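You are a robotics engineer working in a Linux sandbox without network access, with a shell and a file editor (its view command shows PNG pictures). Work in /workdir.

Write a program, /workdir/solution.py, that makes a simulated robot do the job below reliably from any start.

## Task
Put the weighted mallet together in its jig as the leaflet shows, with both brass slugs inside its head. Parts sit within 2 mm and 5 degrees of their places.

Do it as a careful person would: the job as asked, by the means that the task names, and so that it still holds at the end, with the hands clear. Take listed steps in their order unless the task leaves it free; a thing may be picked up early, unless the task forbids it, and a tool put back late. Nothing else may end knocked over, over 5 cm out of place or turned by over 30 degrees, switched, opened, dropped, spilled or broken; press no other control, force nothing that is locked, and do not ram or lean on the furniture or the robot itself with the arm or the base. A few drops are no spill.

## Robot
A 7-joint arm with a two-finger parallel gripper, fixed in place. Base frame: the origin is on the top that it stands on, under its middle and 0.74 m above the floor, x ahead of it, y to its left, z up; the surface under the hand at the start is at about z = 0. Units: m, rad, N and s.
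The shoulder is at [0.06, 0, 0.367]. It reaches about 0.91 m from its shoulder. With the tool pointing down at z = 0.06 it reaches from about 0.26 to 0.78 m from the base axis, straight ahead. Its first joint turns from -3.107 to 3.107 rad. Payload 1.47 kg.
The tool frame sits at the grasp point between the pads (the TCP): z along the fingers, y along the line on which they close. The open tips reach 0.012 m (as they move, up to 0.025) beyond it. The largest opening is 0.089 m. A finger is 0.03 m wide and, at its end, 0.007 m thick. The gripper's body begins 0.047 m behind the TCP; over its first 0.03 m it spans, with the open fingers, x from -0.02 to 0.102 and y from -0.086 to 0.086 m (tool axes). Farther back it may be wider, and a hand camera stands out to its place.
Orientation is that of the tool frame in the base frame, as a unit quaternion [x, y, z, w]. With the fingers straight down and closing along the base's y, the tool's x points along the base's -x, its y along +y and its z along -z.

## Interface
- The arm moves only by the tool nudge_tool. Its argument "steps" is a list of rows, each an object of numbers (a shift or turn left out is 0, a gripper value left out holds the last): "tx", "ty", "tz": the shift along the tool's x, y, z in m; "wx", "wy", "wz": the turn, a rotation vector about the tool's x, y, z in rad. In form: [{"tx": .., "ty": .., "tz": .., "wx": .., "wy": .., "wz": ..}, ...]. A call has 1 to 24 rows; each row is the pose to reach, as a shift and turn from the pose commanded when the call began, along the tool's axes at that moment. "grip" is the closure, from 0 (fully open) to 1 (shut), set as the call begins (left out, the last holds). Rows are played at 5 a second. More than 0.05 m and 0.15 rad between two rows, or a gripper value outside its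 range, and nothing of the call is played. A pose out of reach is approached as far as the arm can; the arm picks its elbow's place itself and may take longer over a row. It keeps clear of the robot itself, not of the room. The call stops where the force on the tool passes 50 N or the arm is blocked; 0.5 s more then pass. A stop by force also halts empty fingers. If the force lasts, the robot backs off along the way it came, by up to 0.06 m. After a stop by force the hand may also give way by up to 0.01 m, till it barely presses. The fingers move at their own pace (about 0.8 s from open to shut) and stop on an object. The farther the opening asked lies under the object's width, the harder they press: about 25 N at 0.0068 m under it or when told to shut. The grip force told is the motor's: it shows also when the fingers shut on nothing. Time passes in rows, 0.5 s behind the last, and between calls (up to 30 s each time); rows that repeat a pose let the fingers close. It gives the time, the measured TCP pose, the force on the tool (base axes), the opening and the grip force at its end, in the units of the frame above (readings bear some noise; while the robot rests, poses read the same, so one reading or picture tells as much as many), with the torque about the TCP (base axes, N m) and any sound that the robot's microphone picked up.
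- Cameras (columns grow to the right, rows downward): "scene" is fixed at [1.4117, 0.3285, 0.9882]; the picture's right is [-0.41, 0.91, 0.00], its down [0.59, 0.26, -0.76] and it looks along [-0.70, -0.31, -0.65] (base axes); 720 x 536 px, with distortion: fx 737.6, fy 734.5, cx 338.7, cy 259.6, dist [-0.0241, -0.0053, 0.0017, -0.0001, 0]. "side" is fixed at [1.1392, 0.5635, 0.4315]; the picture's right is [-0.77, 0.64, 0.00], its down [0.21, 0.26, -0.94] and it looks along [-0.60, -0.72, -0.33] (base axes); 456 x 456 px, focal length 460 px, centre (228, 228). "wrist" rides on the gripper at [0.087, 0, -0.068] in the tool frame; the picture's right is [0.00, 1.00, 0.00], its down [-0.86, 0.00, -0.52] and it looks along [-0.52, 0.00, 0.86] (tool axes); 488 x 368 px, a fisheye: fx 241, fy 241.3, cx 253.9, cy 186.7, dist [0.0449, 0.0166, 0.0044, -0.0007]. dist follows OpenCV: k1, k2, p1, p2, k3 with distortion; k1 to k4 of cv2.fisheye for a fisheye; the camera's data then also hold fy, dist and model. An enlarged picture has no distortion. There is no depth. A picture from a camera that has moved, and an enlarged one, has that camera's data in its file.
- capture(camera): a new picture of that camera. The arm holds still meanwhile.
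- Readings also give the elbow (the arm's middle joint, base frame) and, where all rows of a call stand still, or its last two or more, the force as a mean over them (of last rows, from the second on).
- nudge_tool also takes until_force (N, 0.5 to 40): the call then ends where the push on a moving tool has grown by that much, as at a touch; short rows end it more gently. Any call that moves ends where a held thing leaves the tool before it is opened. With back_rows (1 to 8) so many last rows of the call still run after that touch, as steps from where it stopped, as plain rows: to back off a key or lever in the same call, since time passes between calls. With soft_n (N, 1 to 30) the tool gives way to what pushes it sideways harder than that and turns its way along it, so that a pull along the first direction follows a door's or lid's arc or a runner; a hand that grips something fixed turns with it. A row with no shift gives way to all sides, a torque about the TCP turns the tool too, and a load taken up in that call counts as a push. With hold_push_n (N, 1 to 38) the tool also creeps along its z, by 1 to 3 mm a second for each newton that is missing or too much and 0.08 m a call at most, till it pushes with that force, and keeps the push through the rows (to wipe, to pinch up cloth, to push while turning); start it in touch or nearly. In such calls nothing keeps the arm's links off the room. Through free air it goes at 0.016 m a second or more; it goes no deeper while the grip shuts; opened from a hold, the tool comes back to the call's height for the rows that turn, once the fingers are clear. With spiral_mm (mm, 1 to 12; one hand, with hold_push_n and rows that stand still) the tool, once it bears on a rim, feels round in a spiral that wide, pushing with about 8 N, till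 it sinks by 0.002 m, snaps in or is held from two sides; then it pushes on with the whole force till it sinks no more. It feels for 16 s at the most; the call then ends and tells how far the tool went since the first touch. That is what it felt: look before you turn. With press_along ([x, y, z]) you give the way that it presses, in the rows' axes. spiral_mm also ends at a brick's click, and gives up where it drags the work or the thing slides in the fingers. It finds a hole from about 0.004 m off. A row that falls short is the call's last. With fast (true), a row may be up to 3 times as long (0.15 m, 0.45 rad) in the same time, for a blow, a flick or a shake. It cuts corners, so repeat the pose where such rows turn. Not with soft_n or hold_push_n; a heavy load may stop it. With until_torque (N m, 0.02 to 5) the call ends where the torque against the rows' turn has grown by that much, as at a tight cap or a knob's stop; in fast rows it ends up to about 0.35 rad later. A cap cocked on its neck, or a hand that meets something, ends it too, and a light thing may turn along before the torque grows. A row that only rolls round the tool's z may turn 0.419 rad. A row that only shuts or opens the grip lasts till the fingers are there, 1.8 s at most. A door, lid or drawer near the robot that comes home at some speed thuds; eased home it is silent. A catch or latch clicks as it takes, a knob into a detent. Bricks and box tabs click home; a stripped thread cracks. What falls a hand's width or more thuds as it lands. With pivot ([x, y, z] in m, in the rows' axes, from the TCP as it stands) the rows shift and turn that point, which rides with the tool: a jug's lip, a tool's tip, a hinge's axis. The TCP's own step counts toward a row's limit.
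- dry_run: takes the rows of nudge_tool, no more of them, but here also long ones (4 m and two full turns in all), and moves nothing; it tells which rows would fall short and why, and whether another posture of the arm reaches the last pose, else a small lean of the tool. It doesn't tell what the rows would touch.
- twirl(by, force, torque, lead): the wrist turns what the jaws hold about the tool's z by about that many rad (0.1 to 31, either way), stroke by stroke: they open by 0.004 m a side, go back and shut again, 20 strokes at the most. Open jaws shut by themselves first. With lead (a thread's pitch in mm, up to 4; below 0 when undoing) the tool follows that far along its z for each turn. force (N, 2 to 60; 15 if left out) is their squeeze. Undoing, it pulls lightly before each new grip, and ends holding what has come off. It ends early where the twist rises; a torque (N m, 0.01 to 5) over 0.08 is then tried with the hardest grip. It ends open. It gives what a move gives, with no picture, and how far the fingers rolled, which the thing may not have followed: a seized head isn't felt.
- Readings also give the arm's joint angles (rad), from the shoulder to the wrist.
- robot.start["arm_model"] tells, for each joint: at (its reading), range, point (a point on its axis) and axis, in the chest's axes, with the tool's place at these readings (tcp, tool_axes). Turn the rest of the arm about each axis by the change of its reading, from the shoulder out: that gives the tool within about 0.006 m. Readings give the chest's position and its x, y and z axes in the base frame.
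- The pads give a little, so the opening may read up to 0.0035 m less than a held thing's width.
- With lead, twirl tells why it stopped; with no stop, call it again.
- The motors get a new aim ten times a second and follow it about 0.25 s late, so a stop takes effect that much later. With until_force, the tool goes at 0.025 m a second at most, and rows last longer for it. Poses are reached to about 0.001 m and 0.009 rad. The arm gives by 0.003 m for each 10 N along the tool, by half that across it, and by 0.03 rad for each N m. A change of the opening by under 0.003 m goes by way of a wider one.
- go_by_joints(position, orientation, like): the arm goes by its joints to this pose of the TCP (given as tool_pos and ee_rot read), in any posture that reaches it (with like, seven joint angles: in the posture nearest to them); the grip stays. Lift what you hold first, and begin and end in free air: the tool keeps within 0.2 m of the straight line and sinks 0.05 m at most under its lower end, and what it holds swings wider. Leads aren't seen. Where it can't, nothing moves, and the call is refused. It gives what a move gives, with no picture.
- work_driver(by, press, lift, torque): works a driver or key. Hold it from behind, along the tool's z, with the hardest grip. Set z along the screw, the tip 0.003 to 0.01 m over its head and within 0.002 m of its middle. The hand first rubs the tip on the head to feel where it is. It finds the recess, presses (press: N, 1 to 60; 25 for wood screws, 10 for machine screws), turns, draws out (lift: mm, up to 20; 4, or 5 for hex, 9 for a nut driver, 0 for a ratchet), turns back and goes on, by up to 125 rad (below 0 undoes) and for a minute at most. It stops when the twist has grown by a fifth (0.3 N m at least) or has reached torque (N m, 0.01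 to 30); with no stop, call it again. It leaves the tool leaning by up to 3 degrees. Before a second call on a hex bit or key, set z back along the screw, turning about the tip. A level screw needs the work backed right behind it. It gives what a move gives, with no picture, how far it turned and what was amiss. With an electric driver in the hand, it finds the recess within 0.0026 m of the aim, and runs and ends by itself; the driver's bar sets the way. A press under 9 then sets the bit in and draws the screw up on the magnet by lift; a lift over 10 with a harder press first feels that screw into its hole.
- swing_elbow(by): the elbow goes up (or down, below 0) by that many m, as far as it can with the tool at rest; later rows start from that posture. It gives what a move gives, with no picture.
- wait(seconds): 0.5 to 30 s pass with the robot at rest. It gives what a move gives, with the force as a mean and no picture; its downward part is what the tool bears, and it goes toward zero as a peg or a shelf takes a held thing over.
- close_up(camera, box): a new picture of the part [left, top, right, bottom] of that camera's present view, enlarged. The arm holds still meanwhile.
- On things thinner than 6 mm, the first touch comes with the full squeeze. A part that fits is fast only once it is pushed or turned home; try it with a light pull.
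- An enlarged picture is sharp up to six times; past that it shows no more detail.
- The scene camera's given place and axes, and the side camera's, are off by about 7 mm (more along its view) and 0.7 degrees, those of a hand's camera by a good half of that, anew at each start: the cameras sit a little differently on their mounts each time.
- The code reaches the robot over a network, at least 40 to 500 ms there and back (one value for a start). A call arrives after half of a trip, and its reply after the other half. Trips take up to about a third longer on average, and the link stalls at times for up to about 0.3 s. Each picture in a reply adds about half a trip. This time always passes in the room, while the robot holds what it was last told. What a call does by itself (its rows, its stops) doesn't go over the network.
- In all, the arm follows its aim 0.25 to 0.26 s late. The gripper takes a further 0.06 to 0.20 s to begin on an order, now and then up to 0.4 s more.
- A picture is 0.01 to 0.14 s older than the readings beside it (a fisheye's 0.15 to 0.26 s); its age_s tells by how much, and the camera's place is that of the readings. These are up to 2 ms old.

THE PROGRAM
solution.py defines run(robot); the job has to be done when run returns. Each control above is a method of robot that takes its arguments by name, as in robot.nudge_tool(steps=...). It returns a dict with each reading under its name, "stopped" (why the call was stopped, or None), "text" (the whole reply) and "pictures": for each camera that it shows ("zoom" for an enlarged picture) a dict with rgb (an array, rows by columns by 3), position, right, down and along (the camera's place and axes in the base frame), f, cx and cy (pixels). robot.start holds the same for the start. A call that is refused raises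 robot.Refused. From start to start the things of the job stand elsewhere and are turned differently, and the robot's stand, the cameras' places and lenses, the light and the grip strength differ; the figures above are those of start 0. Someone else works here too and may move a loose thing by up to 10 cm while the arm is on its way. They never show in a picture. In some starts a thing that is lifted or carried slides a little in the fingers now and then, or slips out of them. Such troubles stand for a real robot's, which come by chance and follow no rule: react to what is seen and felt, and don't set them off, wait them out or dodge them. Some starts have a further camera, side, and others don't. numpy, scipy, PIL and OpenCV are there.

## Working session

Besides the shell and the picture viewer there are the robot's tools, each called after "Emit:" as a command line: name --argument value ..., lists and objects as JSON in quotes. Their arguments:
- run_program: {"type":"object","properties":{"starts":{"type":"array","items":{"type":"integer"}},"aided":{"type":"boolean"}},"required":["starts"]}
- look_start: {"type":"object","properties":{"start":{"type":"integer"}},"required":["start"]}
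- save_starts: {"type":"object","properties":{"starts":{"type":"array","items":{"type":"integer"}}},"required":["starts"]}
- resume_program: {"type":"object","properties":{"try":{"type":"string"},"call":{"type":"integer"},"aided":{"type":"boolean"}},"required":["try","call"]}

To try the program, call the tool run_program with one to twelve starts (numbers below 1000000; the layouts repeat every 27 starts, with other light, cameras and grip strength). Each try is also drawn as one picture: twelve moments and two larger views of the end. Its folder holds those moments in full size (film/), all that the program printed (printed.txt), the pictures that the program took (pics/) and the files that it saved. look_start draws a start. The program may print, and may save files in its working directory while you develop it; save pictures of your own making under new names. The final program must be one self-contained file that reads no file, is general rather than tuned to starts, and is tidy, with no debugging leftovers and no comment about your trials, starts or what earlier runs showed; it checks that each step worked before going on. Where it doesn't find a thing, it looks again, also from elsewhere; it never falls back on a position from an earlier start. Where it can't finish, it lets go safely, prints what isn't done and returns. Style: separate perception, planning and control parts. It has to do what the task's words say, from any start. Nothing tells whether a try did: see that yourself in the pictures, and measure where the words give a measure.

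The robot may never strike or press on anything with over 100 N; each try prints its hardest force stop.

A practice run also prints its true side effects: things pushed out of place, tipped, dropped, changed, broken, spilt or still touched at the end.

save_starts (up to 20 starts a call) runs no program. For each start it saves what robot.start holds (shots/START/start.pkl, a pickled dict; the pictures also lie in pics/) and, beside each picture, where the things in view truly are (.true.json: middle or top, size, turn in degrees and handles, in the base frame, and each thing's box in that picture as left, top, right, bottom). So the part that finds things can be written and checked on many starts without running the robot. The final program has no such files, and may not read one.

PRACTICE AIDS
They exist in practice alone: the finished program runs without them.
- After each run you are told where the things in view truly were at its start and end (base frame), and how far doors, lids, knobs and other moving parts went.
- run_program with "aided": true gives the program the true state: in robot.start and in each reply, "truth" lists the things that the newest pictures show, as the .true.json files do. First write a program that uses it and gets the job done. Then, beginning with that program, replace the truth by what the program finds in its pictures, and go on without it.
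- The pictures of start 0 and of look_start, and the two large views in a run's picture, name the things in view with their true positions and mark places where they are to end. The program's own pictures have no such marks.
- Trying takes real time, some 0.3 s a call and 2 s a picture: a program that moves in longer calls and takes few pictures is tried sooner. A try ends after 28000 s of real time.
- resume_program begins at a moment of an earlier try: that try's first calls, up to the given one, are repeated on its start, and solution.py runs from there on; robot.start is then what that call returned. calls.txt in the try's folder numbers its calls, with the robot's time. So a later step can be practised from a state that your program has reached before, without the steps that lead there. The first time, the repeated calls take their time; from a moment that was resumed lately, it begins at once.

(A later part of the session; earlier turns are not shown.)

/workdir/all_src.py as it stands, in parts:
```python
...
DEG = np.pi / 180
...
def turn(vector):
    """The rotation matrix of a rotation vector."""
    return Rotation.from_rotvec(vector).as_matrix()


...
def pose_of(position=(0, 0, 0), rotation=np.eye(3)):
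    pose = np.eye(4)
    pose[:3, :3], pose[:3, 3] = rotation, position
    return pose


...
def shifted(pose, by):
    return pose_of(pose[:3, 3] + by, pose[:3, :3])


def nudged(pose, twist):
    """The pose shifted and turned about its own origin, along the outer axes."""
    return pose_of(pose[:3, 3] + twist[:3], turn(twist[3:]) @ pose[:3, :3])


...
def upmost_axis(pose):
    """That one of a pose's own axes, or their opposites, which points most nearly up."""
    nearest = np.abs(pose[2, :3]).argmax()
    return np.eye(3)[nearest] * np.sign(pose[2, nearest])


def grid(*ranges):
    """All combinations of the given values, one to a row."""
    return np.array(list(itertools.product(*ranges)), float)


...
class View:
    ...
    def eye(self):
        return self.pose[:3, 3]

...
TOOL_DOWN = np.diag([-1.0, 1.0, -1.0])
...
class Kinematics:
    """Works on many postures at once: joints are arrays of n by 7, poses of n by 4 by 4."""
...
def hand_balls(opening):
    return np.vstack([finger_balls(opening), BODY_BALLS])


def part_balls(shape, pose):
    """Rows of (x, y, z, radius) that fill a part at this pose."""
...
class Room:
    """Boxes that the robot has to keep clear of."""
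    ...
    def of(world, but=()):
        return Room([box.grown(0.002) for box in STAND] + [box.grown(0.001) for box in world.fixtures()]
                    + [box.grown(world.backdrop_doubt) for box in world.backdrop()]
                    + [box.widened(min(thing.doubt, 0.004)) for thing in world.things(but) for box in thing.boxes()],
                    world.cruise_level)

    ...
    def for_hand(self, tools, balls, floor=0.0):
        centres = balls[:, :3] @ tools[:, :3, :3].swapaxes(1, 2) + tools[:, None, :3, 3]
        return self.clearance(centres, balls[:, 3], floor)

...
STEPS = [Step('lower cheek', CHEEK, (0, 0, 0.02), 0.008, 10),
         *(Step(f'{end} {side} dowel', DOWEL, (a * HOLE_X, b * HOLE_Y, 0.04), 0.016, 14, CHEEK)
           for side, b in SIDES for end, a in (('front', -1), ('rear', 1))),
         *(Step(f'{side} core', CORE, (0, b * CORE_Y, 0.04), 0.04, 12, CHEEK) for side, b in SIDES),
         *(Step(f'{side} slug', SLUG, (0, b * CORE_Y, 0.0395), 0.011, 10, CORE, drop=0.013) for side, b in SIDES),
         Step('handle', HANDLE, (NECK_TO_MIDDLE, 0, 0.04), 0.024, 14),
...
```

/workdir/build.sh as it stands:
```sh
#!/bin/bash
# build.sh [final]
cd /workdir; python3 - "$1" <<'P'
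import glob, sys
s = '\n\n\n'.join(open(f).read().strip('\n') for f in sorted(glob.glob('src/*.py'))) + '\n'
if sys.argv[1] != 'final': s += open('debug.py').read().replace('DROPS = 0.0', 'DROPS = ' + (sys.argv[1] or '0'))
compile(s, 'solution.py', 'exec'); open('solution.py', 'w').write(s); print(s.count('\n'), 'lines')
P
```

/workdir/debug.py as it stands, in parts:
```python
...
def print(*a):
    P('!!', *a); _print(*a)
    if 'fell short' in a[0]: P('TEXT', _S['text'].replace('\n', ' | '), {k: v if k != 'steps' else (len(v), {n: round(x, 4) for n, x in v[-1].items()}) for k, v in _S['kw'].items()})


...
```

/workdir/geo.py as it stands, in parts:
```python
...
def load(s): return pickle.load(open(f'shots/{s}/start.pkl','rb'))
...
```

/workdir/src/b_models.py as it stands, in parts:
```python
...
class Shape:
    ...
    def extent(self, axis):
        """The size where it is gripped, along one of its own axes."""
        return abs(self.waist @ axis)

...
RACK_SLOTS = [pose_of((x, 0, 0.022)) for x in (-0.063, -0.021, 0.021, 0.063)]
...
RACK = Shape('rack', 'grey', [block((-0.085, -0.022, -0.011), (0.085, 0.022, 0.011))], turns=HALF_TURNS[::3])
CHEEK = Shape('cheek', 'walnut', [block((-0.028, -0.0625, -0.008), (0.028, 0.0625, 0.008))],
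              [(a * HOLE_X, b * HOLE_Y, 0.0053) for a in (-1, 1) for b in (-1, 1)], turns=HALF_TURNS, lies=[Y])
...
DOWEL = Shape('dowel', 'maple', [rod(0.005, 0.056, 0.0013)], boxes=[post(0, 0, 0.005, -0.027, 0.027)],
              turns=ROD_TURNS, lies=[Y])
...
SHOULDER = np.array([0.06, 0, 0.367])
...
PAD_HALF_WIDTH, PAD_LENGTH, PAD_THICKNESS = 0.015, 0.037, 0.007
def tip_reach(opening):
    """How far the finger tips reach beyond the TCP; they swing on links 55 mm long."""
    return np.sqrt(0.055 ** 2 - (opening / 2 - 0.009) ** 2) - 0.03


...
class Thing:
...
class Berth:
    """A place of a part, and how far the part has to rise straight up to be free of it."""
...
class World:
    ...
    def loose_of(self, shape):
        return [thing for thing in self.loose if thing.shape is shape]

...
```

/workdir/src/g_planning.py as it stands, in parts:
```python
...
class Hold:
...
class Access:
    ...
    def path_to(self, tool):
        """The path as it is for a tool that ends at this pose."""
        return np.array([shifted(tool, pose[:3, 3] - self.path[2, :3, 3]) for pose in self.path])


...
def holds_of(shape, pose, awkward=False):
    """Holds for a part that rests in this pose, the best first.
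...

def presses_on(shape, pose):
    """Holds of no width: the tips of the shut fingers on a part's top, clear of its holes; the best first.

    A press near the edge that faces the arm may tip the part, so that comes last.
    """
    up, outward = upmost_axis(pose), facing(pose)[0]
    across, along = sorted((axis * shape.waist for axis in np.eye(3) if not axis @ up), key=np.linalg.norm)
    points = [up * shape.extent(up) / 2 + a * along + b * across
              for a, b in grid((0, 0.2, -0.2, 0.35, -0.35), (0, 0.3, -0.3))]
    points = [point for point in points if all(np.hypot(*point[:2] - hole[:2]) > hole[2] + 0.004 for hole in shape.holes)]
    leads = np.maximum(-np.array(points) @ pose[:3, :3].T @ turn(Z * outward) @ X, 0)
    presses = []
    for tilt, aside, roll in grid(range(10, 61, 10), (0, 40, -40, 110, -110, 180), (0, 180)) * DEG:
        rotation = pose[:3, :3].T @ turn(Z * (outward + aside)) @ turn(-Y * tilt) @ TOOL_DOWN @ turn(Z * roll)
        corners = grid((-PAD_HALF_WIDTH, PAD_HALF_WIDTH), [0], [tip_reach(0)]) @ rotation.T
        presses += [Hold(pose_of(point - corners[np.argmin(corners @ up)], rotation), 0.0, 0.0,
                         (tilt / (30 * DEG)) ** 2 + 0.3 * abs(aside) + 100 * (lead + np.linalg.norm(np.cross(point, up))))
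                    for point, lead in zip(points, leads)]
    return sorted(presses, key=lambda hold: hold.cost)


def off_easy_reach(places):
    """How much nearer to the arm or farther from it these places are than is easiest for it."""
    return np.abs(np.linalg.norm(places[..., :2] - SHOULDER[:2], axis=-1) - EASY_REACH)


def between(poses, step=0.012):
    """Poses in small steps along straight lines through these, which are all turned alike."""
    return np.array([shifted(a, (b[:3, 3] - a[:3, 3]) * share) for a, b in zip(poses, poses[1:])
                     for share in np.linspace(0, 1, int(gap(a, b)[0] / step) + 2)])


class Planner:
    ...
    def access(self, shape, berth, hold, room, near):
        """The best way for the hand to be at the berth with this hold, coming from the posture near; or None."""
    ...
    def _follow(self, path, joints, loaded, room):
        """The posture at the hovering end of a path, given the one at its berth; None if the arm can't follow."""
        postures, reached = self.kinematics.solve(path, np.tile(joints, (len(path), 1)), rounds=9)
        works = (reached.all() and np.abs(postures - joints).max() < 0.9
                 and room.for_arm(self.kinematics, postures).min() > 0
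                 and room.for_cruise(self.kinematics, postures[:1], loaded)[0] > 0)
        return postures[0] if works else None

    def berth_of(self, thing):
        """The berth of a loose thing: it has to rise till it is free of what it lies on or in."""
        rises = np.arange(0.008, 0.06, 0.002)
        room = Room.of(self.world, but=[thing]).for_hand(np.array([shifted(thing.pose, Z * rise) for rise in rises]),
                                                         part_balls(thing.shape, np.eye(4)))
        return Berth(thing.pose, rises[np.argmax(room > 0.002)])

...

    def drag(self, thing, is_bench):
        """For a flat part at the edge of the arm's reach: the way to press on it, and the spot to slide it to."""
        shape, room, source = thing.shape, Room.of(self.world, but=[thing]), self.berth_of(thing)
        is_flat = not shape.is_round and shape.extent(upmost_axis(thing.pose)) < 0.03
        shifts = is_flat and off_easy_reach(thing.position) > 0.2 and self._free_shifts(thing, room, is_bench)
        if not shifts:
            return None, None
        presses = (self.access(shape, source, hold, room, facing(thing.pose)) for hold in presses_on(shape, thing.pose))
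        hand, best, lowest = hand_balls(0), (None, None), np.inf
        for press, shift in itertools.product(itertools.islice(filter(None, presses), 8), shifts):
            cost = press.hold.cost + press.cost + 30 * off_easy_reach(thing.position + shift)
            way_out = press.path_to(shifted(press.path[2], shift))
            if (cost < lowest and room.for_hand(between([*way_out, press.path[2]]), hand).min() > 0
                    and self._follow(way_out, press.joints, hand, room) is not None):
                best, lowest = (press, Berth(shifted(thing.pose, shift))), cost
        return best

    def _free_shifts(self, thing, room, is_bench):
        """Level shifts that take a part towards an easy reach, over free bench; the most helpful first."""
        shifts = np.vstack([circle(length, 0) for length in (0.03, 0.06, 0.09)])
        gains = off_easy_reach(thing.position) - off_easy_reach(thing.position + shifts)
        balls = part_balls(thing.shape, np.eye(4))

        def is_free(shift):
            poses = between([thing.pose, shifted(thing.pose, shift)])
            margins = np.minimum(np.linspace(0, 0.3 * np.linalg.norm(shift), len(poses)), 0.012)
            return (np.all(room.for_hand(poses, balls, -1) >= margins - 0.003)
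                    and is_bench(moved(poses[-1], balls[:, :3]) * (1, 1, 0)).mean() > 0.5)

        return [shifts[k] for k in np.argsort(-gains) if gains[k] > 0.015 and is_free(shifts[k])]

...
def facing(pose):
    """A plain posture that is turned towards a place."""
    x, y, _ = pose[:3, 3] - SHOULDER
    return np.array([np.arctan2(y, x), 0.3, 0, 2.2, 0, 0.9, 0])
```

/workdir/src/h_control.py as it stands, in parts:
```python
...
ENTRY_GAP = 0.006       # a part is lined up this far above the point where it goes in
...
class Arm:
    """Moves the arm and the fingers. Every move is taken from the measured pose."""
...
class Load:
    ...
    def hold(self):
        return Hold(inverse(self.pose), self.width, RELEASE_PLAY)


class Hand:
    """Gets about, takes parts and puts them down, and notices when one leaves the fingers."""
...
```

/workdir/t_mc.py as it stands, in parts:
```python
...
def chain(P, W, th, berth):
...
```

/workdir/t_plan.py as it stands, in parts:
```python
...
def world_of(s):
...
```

```bash
cd /workdir && for s in 24 23 9; do echo == $s; sed -n '/drag plan/,$p' runs/056_start$s/dbg.txt | grep -v "measure True\|dragged" | sed 's/stop nudge_tool stopped in//; s/the force on the tool changed by as much as was asked.*got/felt/' | cut -c1-200; done; cat v/mc1.txt
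```

```text
== 24
[41 61s]   drag plan core [667.1 472.2] ('to', array([580.1, 448.9]), 'cost 1.9') cpu 1
[51 76s]     row 6: felt F [0.5, 0.2, 0.8]
[54 84s] RESULT core err [-33.7 -12.7  -0. ] yaw was 45 [([0.613, 0.461, 0.012], -139.0, 0), ([0.63, 0.372, 0.012], 92.0, 0)]
[54 84s]   drag plan handle [779.8 316. ] ('to', array([701.8, 271. ]), 'cost 1.0') cpu 1
[63 96s]     row 7: felt F [0.2, 0.1, -0.1]
[66 103s] RESULT handle err [ 0.9  1.3 -0. ] yaw was 68 [([0.703, 0.272, 0.012], 67.0, 0)]
[66 103s]   drag plan cheek [511.9 490.9] ('to', array([448.3, 427.3]), 'cost 0.1') cpu 1
[71 108s] scan wrist cpu 1.9 +core[0.614, 0.46] e[ 0.6 -0.7 -0. ] -core
[76 118s]     row 6: felt F [0.4, 0.3, 1.2]
[79 126s] RESULT cheek err [-0.8  1.6 -0. ] yaw was 151 [([0.544, 0.284, 0.008], 43.0, 0), ([0.449, 0.427, 0.008], -30.0, 0)]
[79 126s]   drag plan core [613.6 460.3] ('to', array([535.6, 415.3]), 'cost 1.6') cpu 1
[88 137s]     row 6: felt F [-0.5, -0.5, 0.3]
[91 145s] RESULT core err [-34.8 -24.1  -0. ] yaw was 41 [([0.571, 0.439, 0.012], -143.0, 0), ([0.63, 0.372, 0.012], 92.0, 0)]
[91 145s]   drag plan core [630.  372.6] ('to', array([614.5, 314.6]), 'cost 1.6') cpu 1
[96 149s] scan wrist cpu 1.9 +core[0.572, 0.439] e[ 0.8  0.  -0. ] -core
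[101 158s]     row 7: felt F [-0.7, -0.3, 0.6]
[104 164s] RESULT core err [ -8.4 -29.3  -0. ] yaw was 92 [([0.571, 0.439, 0.012], -143.0, 0), ([0.624, 0.341, 0.012], 91.0, 0)]
[104 164s]   drag plan handle [702.8 272.7] ('to', array([657.8, 194.7]), 'cost 0.1') cpu 1
[113 176s]     row 6: felt F [0.3, 0.1, 0.0]
[116 183s] RESULT handle err [ 1.5  0.2 -0. ] yaw was 67 [([0.658, 0.196, 0.012], 66.0, 0)]
[116 183s]   drag plan core [571.8 439. ] ('to', array([529.4, 396.6]), 'cost 1.6') cpu 1
[125 196s]     row 7: felt F [0.1, -0.2, 1.2]
[128 202s] RESULT core err [-19.6 -20.3  -0. ] yaw was 37 [([0.55, 0.417, 0.012], -140.0, 0), ([0.624, 0.341, 0.012], 91.0, 0)]
[128 202s]   drag plan core [615.6 311.7] None cpu 0
[128 202s] end real 225 cpu 43
== 23
[43 65s]   drag plan core [ 849.6 -154.4] ('to', array([785.9, -90.8]), 'cost 2.4') cpu 1
[52 82s]     row 6: felt F [-0.9, 0.8, 1.4]
[55 90s] RESULT core err [-15.3   2.2  -0. ] yaw was 79 [([0.718, -0.129, 0.012], 104.0, 0), ([0.8, -0.095, 0.012], -96.0, 0)]
[55 90s]   drag plan handle [ 783.6 -305.7] ('to', array([ 696.7, -282.4]), 'cost 1.0') cpu 1
[64 103s]     row 6: felt F [0.6, 0.5, 1.1]
[67 111s] RESULT handle err [-0.6  0.8 -0. ] yaw was -173 [([0.699, -0.283, 0.012], -173.0, 0)]
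[67 111s]   drag plan cheek [695.   52.1] ('to', array([605. ,  52.1]), 'cost 0.1') cpu 1
[76 124s]     row 7: felt F [-0.3, -0.4, 0.9]
[79 132s] RESULT cheek err [ 0.1  1.5 -0. ] yaw was 112 [([0.437, 0.051, 0.008], -139.0, 0), ([0.607, 0.051, 0.008], -69.0, 0)]
[79 132s]   drag plan core [800.4 -93.8] ('to', array([736.8, -30.1]), 'cost 1.9') cpu 1
[88 147s]     row 7: felt F [0.2, -0.5, -0.1]
[91 154s] RESULT core err [-25.   11.1  -0. ] yaw was 84 [([0.718, -0.129, 0.012], 104.0, 0), ([0.762, -0.044, 0.012], -91.0, 0)]
[91 154s]   drag plan core [737.  -32.9] ('to', array([647. , -32.9]), 'cost 1.6') cpu 1
[100 169s]     row 6: felt F [-0.6, -0.9, 1.0]
[101 172s]     row 16: the force on the tool passed its limit at 50 N (the readings are from after the stop); the commanded pose is now the measured one F [0.4, -0.7, 1.9]
[103 175s] RESULT core err [-20.4   0.4   0. ] yaw was 84 [([0.718, -0.129, 0.012], 104.0, 0), ([0.728, -0.043, 0.012], -92.0, 0)]
[103 175s]   drag plan handle [ 698.9 -283. ] ('to', array([ 608.9, -283. ]), 'cost 0.1') cpu 1
[112 188s]     row 6: felt F [-0.2, -0.9, 0.3]
[115 196s] RESULT handle err [ 0.3  0.5 -0. ] yaw was -173 [([0.611, -0.284, 0.012], -173.0, 0)]
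[115 196s]   drag plan core [ 718.  -128.2] ('to', array([ 631.1, -104.9]), 'cost 1.6') cpu 1
[120 201s] scan wrist cpu 1.9 +core[0.727, -0.042] e[-0.6  1.1 -0. ] -core
[125 212s]     row 6: felt F [-0.3, -0.7, 0.9]
[128 220s] RESULT core err [-32.2   7.4  -0. ] yaw was 104 [([0.665, -0.114, 0.012], 106.0, 0), ([0.728, -0.043, 0.012], -92.0, 0)]
[128 220s]   drag plan core [727.4 -41.9] ('to', array([640.5, -18.6]), 'cost 1.6') cpu 1
[133 224s] scan wrist cpu 1.8 +core[0.665, -0.114] e[ 0.2 -0.1 -0. ] -core
[138 235s]     row 6: felt F [-0.3, -0.9, 0.7]
[141 242s] RESULT core err [-19.4   0.8  -0. ] yaw was 88 [([0.665, -0.114, 0.012], 106.0, 0), ([0.66, -0.019, 0.012], -90.0, 0)]
[141 242s] end real 261 cpu 50
== 9
[40 71s]   drag plan core [864.6  96.8] ('to', array([774.6,  96.8]), 'cost 3.2') cpu 1
[50 91s]     row 7: felt F [0.1, -0.1, 1.6]
[53 99s] RESULT core err [-31.9   0.1  -0. ] yaw was 64 [([0.653, 0.132, 0.012], -178.0, 0), ([0.815, 0.105, 0.012], 63.0, 0)]
[53 99s]   drag plan handle [655.1  25.8] ('to', array([633.9,  47.1]), 'cost 0.1') cpu 1
[59 105s] scan wrist cpu 2.2 +core[0.815, 0.105] e[-0.3  0.4 -0. ] -cheek -core
[64 117s]     row 7: felt F [-0.8, -0.7, -0.8]
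[67 123s] RESULT handle err [-1.8  1.2  0. ] yaw was 177 [([0.636, 0.046, 0.012], 176.0, 0)]
[72 130s] scan wrist cpu 0.8 +cheek[0.564, 0.294] e[ 0.2 -0.3 -0. ]
[72 130s]   suspects wrist cheek []
[72 130s]   drag plan cheek [564.2 293.7] ('to', array([519.2, 215.7]), 'cost 0.1') cpu 1
[81 148s]     row 6: felt F [0.1, -0.3, 0.3]
[84 157s] RESULT cheek err [-2.3 -1.4 -0. ] yaw was 10 [([0.321, 0.306, 0.008], -117.0, 0), ([0.523, 0.22, 0.008], -158.0, 0)]
[84 157s]   drag plan core [814.7 105.4] ('to', array([724.7, 105.4]), 'cost 1.9') cpu 1
[93 172s]     row 7: felt F [-0.1, 0.2, 0.2]
[96 180s] RESULT core err [-31.3  -1.4  -0. ] yaw was 63 [([0.653, 0.132, 0.012], -178.0, 0), ([0.76, 0.106, 0.012], 60.0, 0)]
[96 180s]   drag plan core [728.7 104.6] None cpu 0
[96 180s]   drag plan handle [635.8  45.9] None cpu 0
[96 180s]   drag plan core [728.7 104.6] None cpu 0
[96 180s]   drag plan core [728.7 104.6] None cpu 0
[96 180s] end real 192 cpu 38
```

```bash
cd /workdir && python3 - <<'P'
s = open('src/g_planning.py').read()
a, b = s.index('def presses_on('), s.index('def off_easy_reach(')
s = s[:a] + '''def presses_on(shape, pose):
    """Holds of no width: the tips of the shut fingers on a part's top, clear of its holes; the best first.

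    Ahead of the middle they may tip the part, and behind it they may slip into a hole, so they keep abreast of it.
    """
    up, outward = upmost_axis(pose), pose[:3, :3].T @ turn(Z * facing(pose)[0])
    across, along = sorted((axis * shape.waist for axis in np.eye(3) if not axis @ up), key=np.linalg.norm)
    points = grid((0, 0.2, -0.2, 0.35, -0.35), (0, 0.3, -0.3)) @ np.array([along, across])
    for x, y, radius in shape.holes:
        points = points[np.linalg.norm(points - (x, y, 0), axis=1) > radius + 0.004]
    presses = []
    for tilt, aside, roll in grid(range(10, 61, 10), (0, 40, -40, 110, -110, 180), (0, 180)) * DEG:
        rotation = outward @ turn(Z * aside) @ turn(-Y * tilt) @ TOOL_DOWN @ turn(Z * roll)
        corners = grid((-PAD_HALF_WIDTH, PAD_HALF_WIDTH), [0], [tip_reach(0)]) @ rotation.T
        middle = up * shape.extent(up) / 2 - corners[np.argmin(corners @ up)]
        costs = (tilt / (30 * DEG)) ** 2 + 0.3 * abs(aside) + np.abs(points @ outward) @ (200, 100, 0)
        presses += [Hold(pose_of(middle + point, rotation), 0.0, 0.0, cost) for point, cost in zip(points, costs)]
    return sorted(presses, key=lambda hold: hold.cost)


''' + s[b:]
a, b = s.index('    def drag('), s.index('    def _free_shifts(')
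s = s[:a] + '''    def drag(self, thing, is_bench):
        """For a flat part that no plain hold reaches: the way to press on it, and the spot to slide it to."""
        shape, room, source = thing.shape, Room.of(self.world, but=[thing]), self.berth_of(thing)

        def accesses(holds):
            return filter(None, (self.access(shape, source, hold, room, facing(thing.pose)) for hold in holds))

        is_flat = not shape.is_round and shape.extent(upmost_axis(thing.pose)) < 0.03
        if not is_flat or off_easy_reach(thing.position) < 0.2 or any(accesses(holds_of(shape, thing.pose))):
            return None, None
        presses = itertools.islice(accesses(presses_on(shape, thing.pose)), 8)
        hand, best, lowest = hand_balls(0), (None, None), np.inf
        for press, shift in itertools.product(presses, self._free_shifts(thing, room, is_bench)):
            cost = press.hold.cost + press.cost + 30 * off_easy_reach(thing.position + shift)
            way_out = press.path_to(shifted(press.path[2], shift))
            if (cost < lowest and room.for_hand(between([*way_out, press.path[2]]), hand).min() > 0
                    and self._follow(way_out, press.joints, hand, room) is not None):
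                best, lowest = (press, Berth(shifted(thing.pose, shift))), cost
        return best

''' + s[b:]
open('src/g_planning.py', 'w').write(s)
P
./build.sh final; python3 lint.py; sleep 420; cat v/mc1.txt
```

```text
2593 lines
unused: []
undefined: []
Counter({('slug', 'ok'): 212, ('core', 'ok'): 209, ('cheek', 'ok'): 203, ('handle', 'ok'): 100, ('cheek', 'drag ok'): 12, ('handle', 'drag ok'): 6, ('core', 'drag ok'): 4, ('core', 'FAIL'): 3, ('handle', 'drag drag ok'): 2, ('slug', 'FAIL'): 2, ('slug', 'via ok'): 2, ('cheek', 'drag drag ok'): 1})
8 1 slug FAIL [0.069 0.125] r 0.126 yaw 90 clear 0.004 jig [ 0.33 -0.26] t 7
9 2 slug FAIL [-0.091  0.19 ] r 0.243 yaw 118 clear 0.020 jig [ 0.52 -0.07] t 5
18 2 core FAIL [ 0.907 -0.229] r 0.878 yaw 91 clear 0.020 jig [-0.39 -0.25] t 26
2 4 core FAIL [ 0.766 -0.533] r 0.884 yaw 11 clear 0.020 jig [-0.39  0.07] t 18
4 4 core FAIL [ 0.881 -0.387] r 0.908 yaw 19 clear 0.020 jig [-0.44 -0.18] t 13
```

```bash
cd /workdir
cat > t_mc2.py <<'P'
from t_mc import *
def job(arg):
    s, seed = arg
    st = load(s); W = world_of(s); P = Planner(Kinematics(st), W); rng = np.random.default_rng(1000 * seed + s); out = []
    dowels = W.loose_of(DOWEL); room = Room.of(W, but=dowels + [W.rack]); home = W.rack.pose
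    if len(dowels) < 4: return []
    for _ in range(100):
        a = rng.uniform(0, 2 * np.pi); pose = nudged(home, np.r_[rng.uniform(.03, .1) * np.array([np.cos(a), np.sin(a), 0]), 0, 0, rng.uniform(-np.pi, np.pi) if seed % 2 else rng.uniform(-.17, .17)])
        if min(room.for_hand((pose @ slot)[None], part_balls(DOWEL, np.eye(4)), -1)[0] for slot in RACK_SLOTS) > 0.01 and room.for_hand(pose[None], part_balls(RACK, np.eye(4)), -1)[0] > 0.004: break
    else: return []
    W.rack.pose = pose
    for d, slot in zip(dowels, RACK_SLOTS): d.pose = pose @ slot
    W.built.append(Thing(CHEEK, W.jig @ pose_of(STEPS[0].place))); W.loose.remove(min(W.loose_of(CHEEK), key=lambda t: np.linalg.norm(t.position - W.jig[:3, 3])))
    for step in STEPS[1:5]:
        goal = W.jig @ pose_of(step.place); berth = Berth(goal, step.depth + ENTRY_GAP)
        for th in sorted(W.loose_of(DOWEL), key=lambda t: np.linalg.norm(t.position - W.jig[:3, 3])):
            at = th.pose; tag = chain(P, W, th, berth)
            if 'FAIL' not in tag: break
        out.append((s, seed, tag, at)); W.loose.remove(th); th.pose = goal; W.built.append(th)
    return out
if __name__ == '__main__':
    with Pool(2) as pool: R = sum(pool.map(job, [(s, int(k)) for k in sys.argv[1:] for s in range(27)], 1), [])
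    import collections; print(collections.Counter(r[2] for r in R))
    for s, k, tag, at in R:
        if tag != 'ok': print(s, k, tag, at[:2, 3].round(3), 'r %.3f' % np.hypot(*(at[:2, 3] - SHOULDER[:2])))
P
(nohup python3 t_mc2.py 1 2 3 4 > v/mc2.txt 2>&1 &); ./build.sh final
```

```text
2593 lines
```

Emit:
run_program --starts '[21,25,137]' --aided false

```text
start 21: the program ran to its end; ended at 622 s after 414 calls; force stops 0; side effects: none; picture: runs/057_start21/film.png
truly, at the start (base frame, m): mallet cheek middle [0.399, 0.421, 0.008], turned -54.0 degrees; mallet cheek middle [0.859, 0.222, 0.008], turned -127.0 degrees; mallet core middle [0.732, 0.393, 0.012], turned -28.0 degrees; brass slug middle [0.351, 0.096, 0.012], turned -17.0 degrees; mallet core middle [0.712, 0.237, 0.012], turned 113.0 degrees; brass slug middle [0.46, 0.092, 0.012], turned 122.0 degrees; maple dowel middle [0.198, 0.313, 0.033], turned 141.0 degrees; maple dowel middle [0.165, 0.339, 0.033], turned 141.0 degrees; maple dowel middle [0.132, 0.365, 0.033], turned 141.0 degrees; maple dowel middle [0.099, 0.392, 0.033], turned 141.0 degrees; mallet handle middle [0.765, 0.053, 0.012], turned -151.0 degrees; dowel rack middle [0.148, 0.352, 0.011], turned 141.0 degrees
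truly, at the end (base frame, m): mallet cheek middle [0.52, 0.225, 0.02], turned 0.0 degrees; mallet cheek middle [0.52, 0.225, 0.06], turned 180.0 degrees; mallet core middle [0.52, 0.186, 0.04], turned 0.0 degrees; brass slug middle [0.52, 0.186, 0.04], turned -6.0 degrees; mallet core middle [0.52, 0.264, 0.04], turned -180.0 degrees; brass slug middle [0.521, 0.264, 0.04], turned 142.0 degrees; maple dowel middle [0.539, 0.264, 0.04], turned 102.0 degrees; maple dowel middle [0.502, 0.264, 0.04], turned 102.0 degrees; maple dowel middle [0.539, 0.186, 0.04], turned 86.0 degrees; maple dowel middle [0.502, 0.186, 0.04], turned 79.0 degrees; mallet handle middle [0.42, 0.225, 0.04], turned -180.0 degrees
rear right dowel: the dowel has left the fingers
The mallet is put together.

start 25: the program ran to its end; ended at 557 s after 358 calls; force stops 0; side effects: none; picture: runs/057_start25/film.png
truly, at the start (base frame, m): mallet cheek middle [0.811, 0.302, 0.008], turned -126.0 degrees; mallet cheek middle [0.728, 0.118, 0.008], turned 149.0 degrees; mallet core middle [0.557, 0.274, 0.012], turned 104.0 degrees; brass slug middle [0.082, 0.253, 0.012], turned 117.0 degrees; mallet core middle [0.868, 0.131, 0.012], turned 159.0 degrees; brass slug middle [0.193, 0.152, 0.012], turned 127.0 degrees; maple dowel middle [0.292, 0.288, 0.033], turned 177.0 degrees; maple dowel middle [0.25, 0.291, 0.033], turned 177.0 degrees; maple dowel middle [0.208, 0.293, 0.033], turned 177.0 degrees; maple dowel middle [0.166, 0.295, 0.033], turned 177.0 degrees; mallet handle middle [0.774, -0.066, 0.012], turned -160.0 degrees; dowel rack middle [0.229, 0.292, 0.011], turned 177.0 degrees; mallet leaflet middle [0.372, -0.19, 0.133], turned -179.0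 degrees
truly, at the end (base frame, m): mallet cheek middle [0.52, 0.126, 0.06], turned -180.0 degrees; mallet cheek middle [0.52, 0.125, 0.02], turned 180.0 degrees; mallet core middle [0.521, 0.164, 0.04], turned -180.0 degrees; brass slug middle [0.521, 0.087, 0.04], turned 40.0 degrees; mallet core middle [0.52, 0.087, 0.04], turned 0.0 degrees; brass slug middle [0.521, 0.164, 0.04], turned 77.0 degrees; maple dowel middle [0.539, 0.164, 0.04], turned 146.0 degrees; maple dowel middle [0.502, 0.164, 0.04], turned 146.0 degrees; maple dowel middle [0.539, 0.087, 0.04], turned 124.0 degrees; maple dowel middle [0.502, 0.087, 0.04], turned 122.0 degrees; mallet handle middle [0.419, 0.124, 0.04], turned -180.0 degrees; mallet leaflet middle [0.372, -0.19, 0.133], turned -179.0 degrees
The mallet is put together.

start 137: the program ran to its end; ended at 635 s after 390 calls; force stops 0; side effects: none; picture: runs/057_start137/film.png
truly, at the start (base frame, m): mallet cheek middle [0.733, -0.176, 0.008], turned -33.0 degrees; mallet cheek middle [0.778, -0.356, 0.008], turned 18.0 degrees; mallet core middle [0.737, -0.456, 0.012], turned 151.0 degrees; brass slug middle [0.585, 0.014, 0.012], turned 79.0 degrees; mallet core middle [0.633, -0.333, 0.012], turned 61.0 degrees; brass slug middle [0.233, 0.272, 0.012], turned 13.0 degrees; maple dowel middle [0.448, 0.109, 0.033], turned 141.0 degrees; maple dowel middle [0.416, 0.136, 0.033], turned 141.0 degrees; maple dowel middle [0.383, 0.162, 0.033], turned 141.0 degrees; maple dowel middle [0.35, 0.189, 0.033], turned 141.0 degrees; mallet handle middle [0.59, -0.466, 0.012], turned 124.0 degrees; mallet leaflet middle [0.247, -0.355, 0.133], turned 135.0 degrees
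truly, at the end (base frame, m): mallet cheek middle [0.527, -0.209, 0.02], turned -45.0 degrees; mallet cheek middle [0.527, -0.209, 0.06], turned -45.0 degrees; mallet core middle [0.5, -0.236, 0.04], turned -45.0 degrees; brass slug middle [0.555, -0.181, 0.04], turned 60.0 degrees; mallet core middle [0.555, -0.181, 0.04], turned 135.0 degrees; brass slug middle [0.5, -0.237, 0.04], turned -83.0 degrees; maple dowel middle [0.568, -0.194, 0.04], turned 102.0 degrees; maple dowel middle [0.541, -0.168, 0.04], turned 102.0 degrees; maple dowel middle [0.513, -0.25, 0.04], turned 102.0 degrees; maple dowel middle [0.487, -0.223, 0.04], turned 79.0 degrees; mallet handle middle [0.455, -0.138, 0.04], turned 135.0 degrees; dowel rack middle [0.4, 0.147, 0.011], turned 141.0 degrees
The mallet is put together.
```

```bash
cd /workdir && cp -r src src_057 && cat v/mc2.txt; pgrep -fa t_mc2 | head -3
```

```text
Counter({'ok': 431, 'FAIL': 1})
11 4 FAIL [ 0.871 -0.374] r 0.893
```

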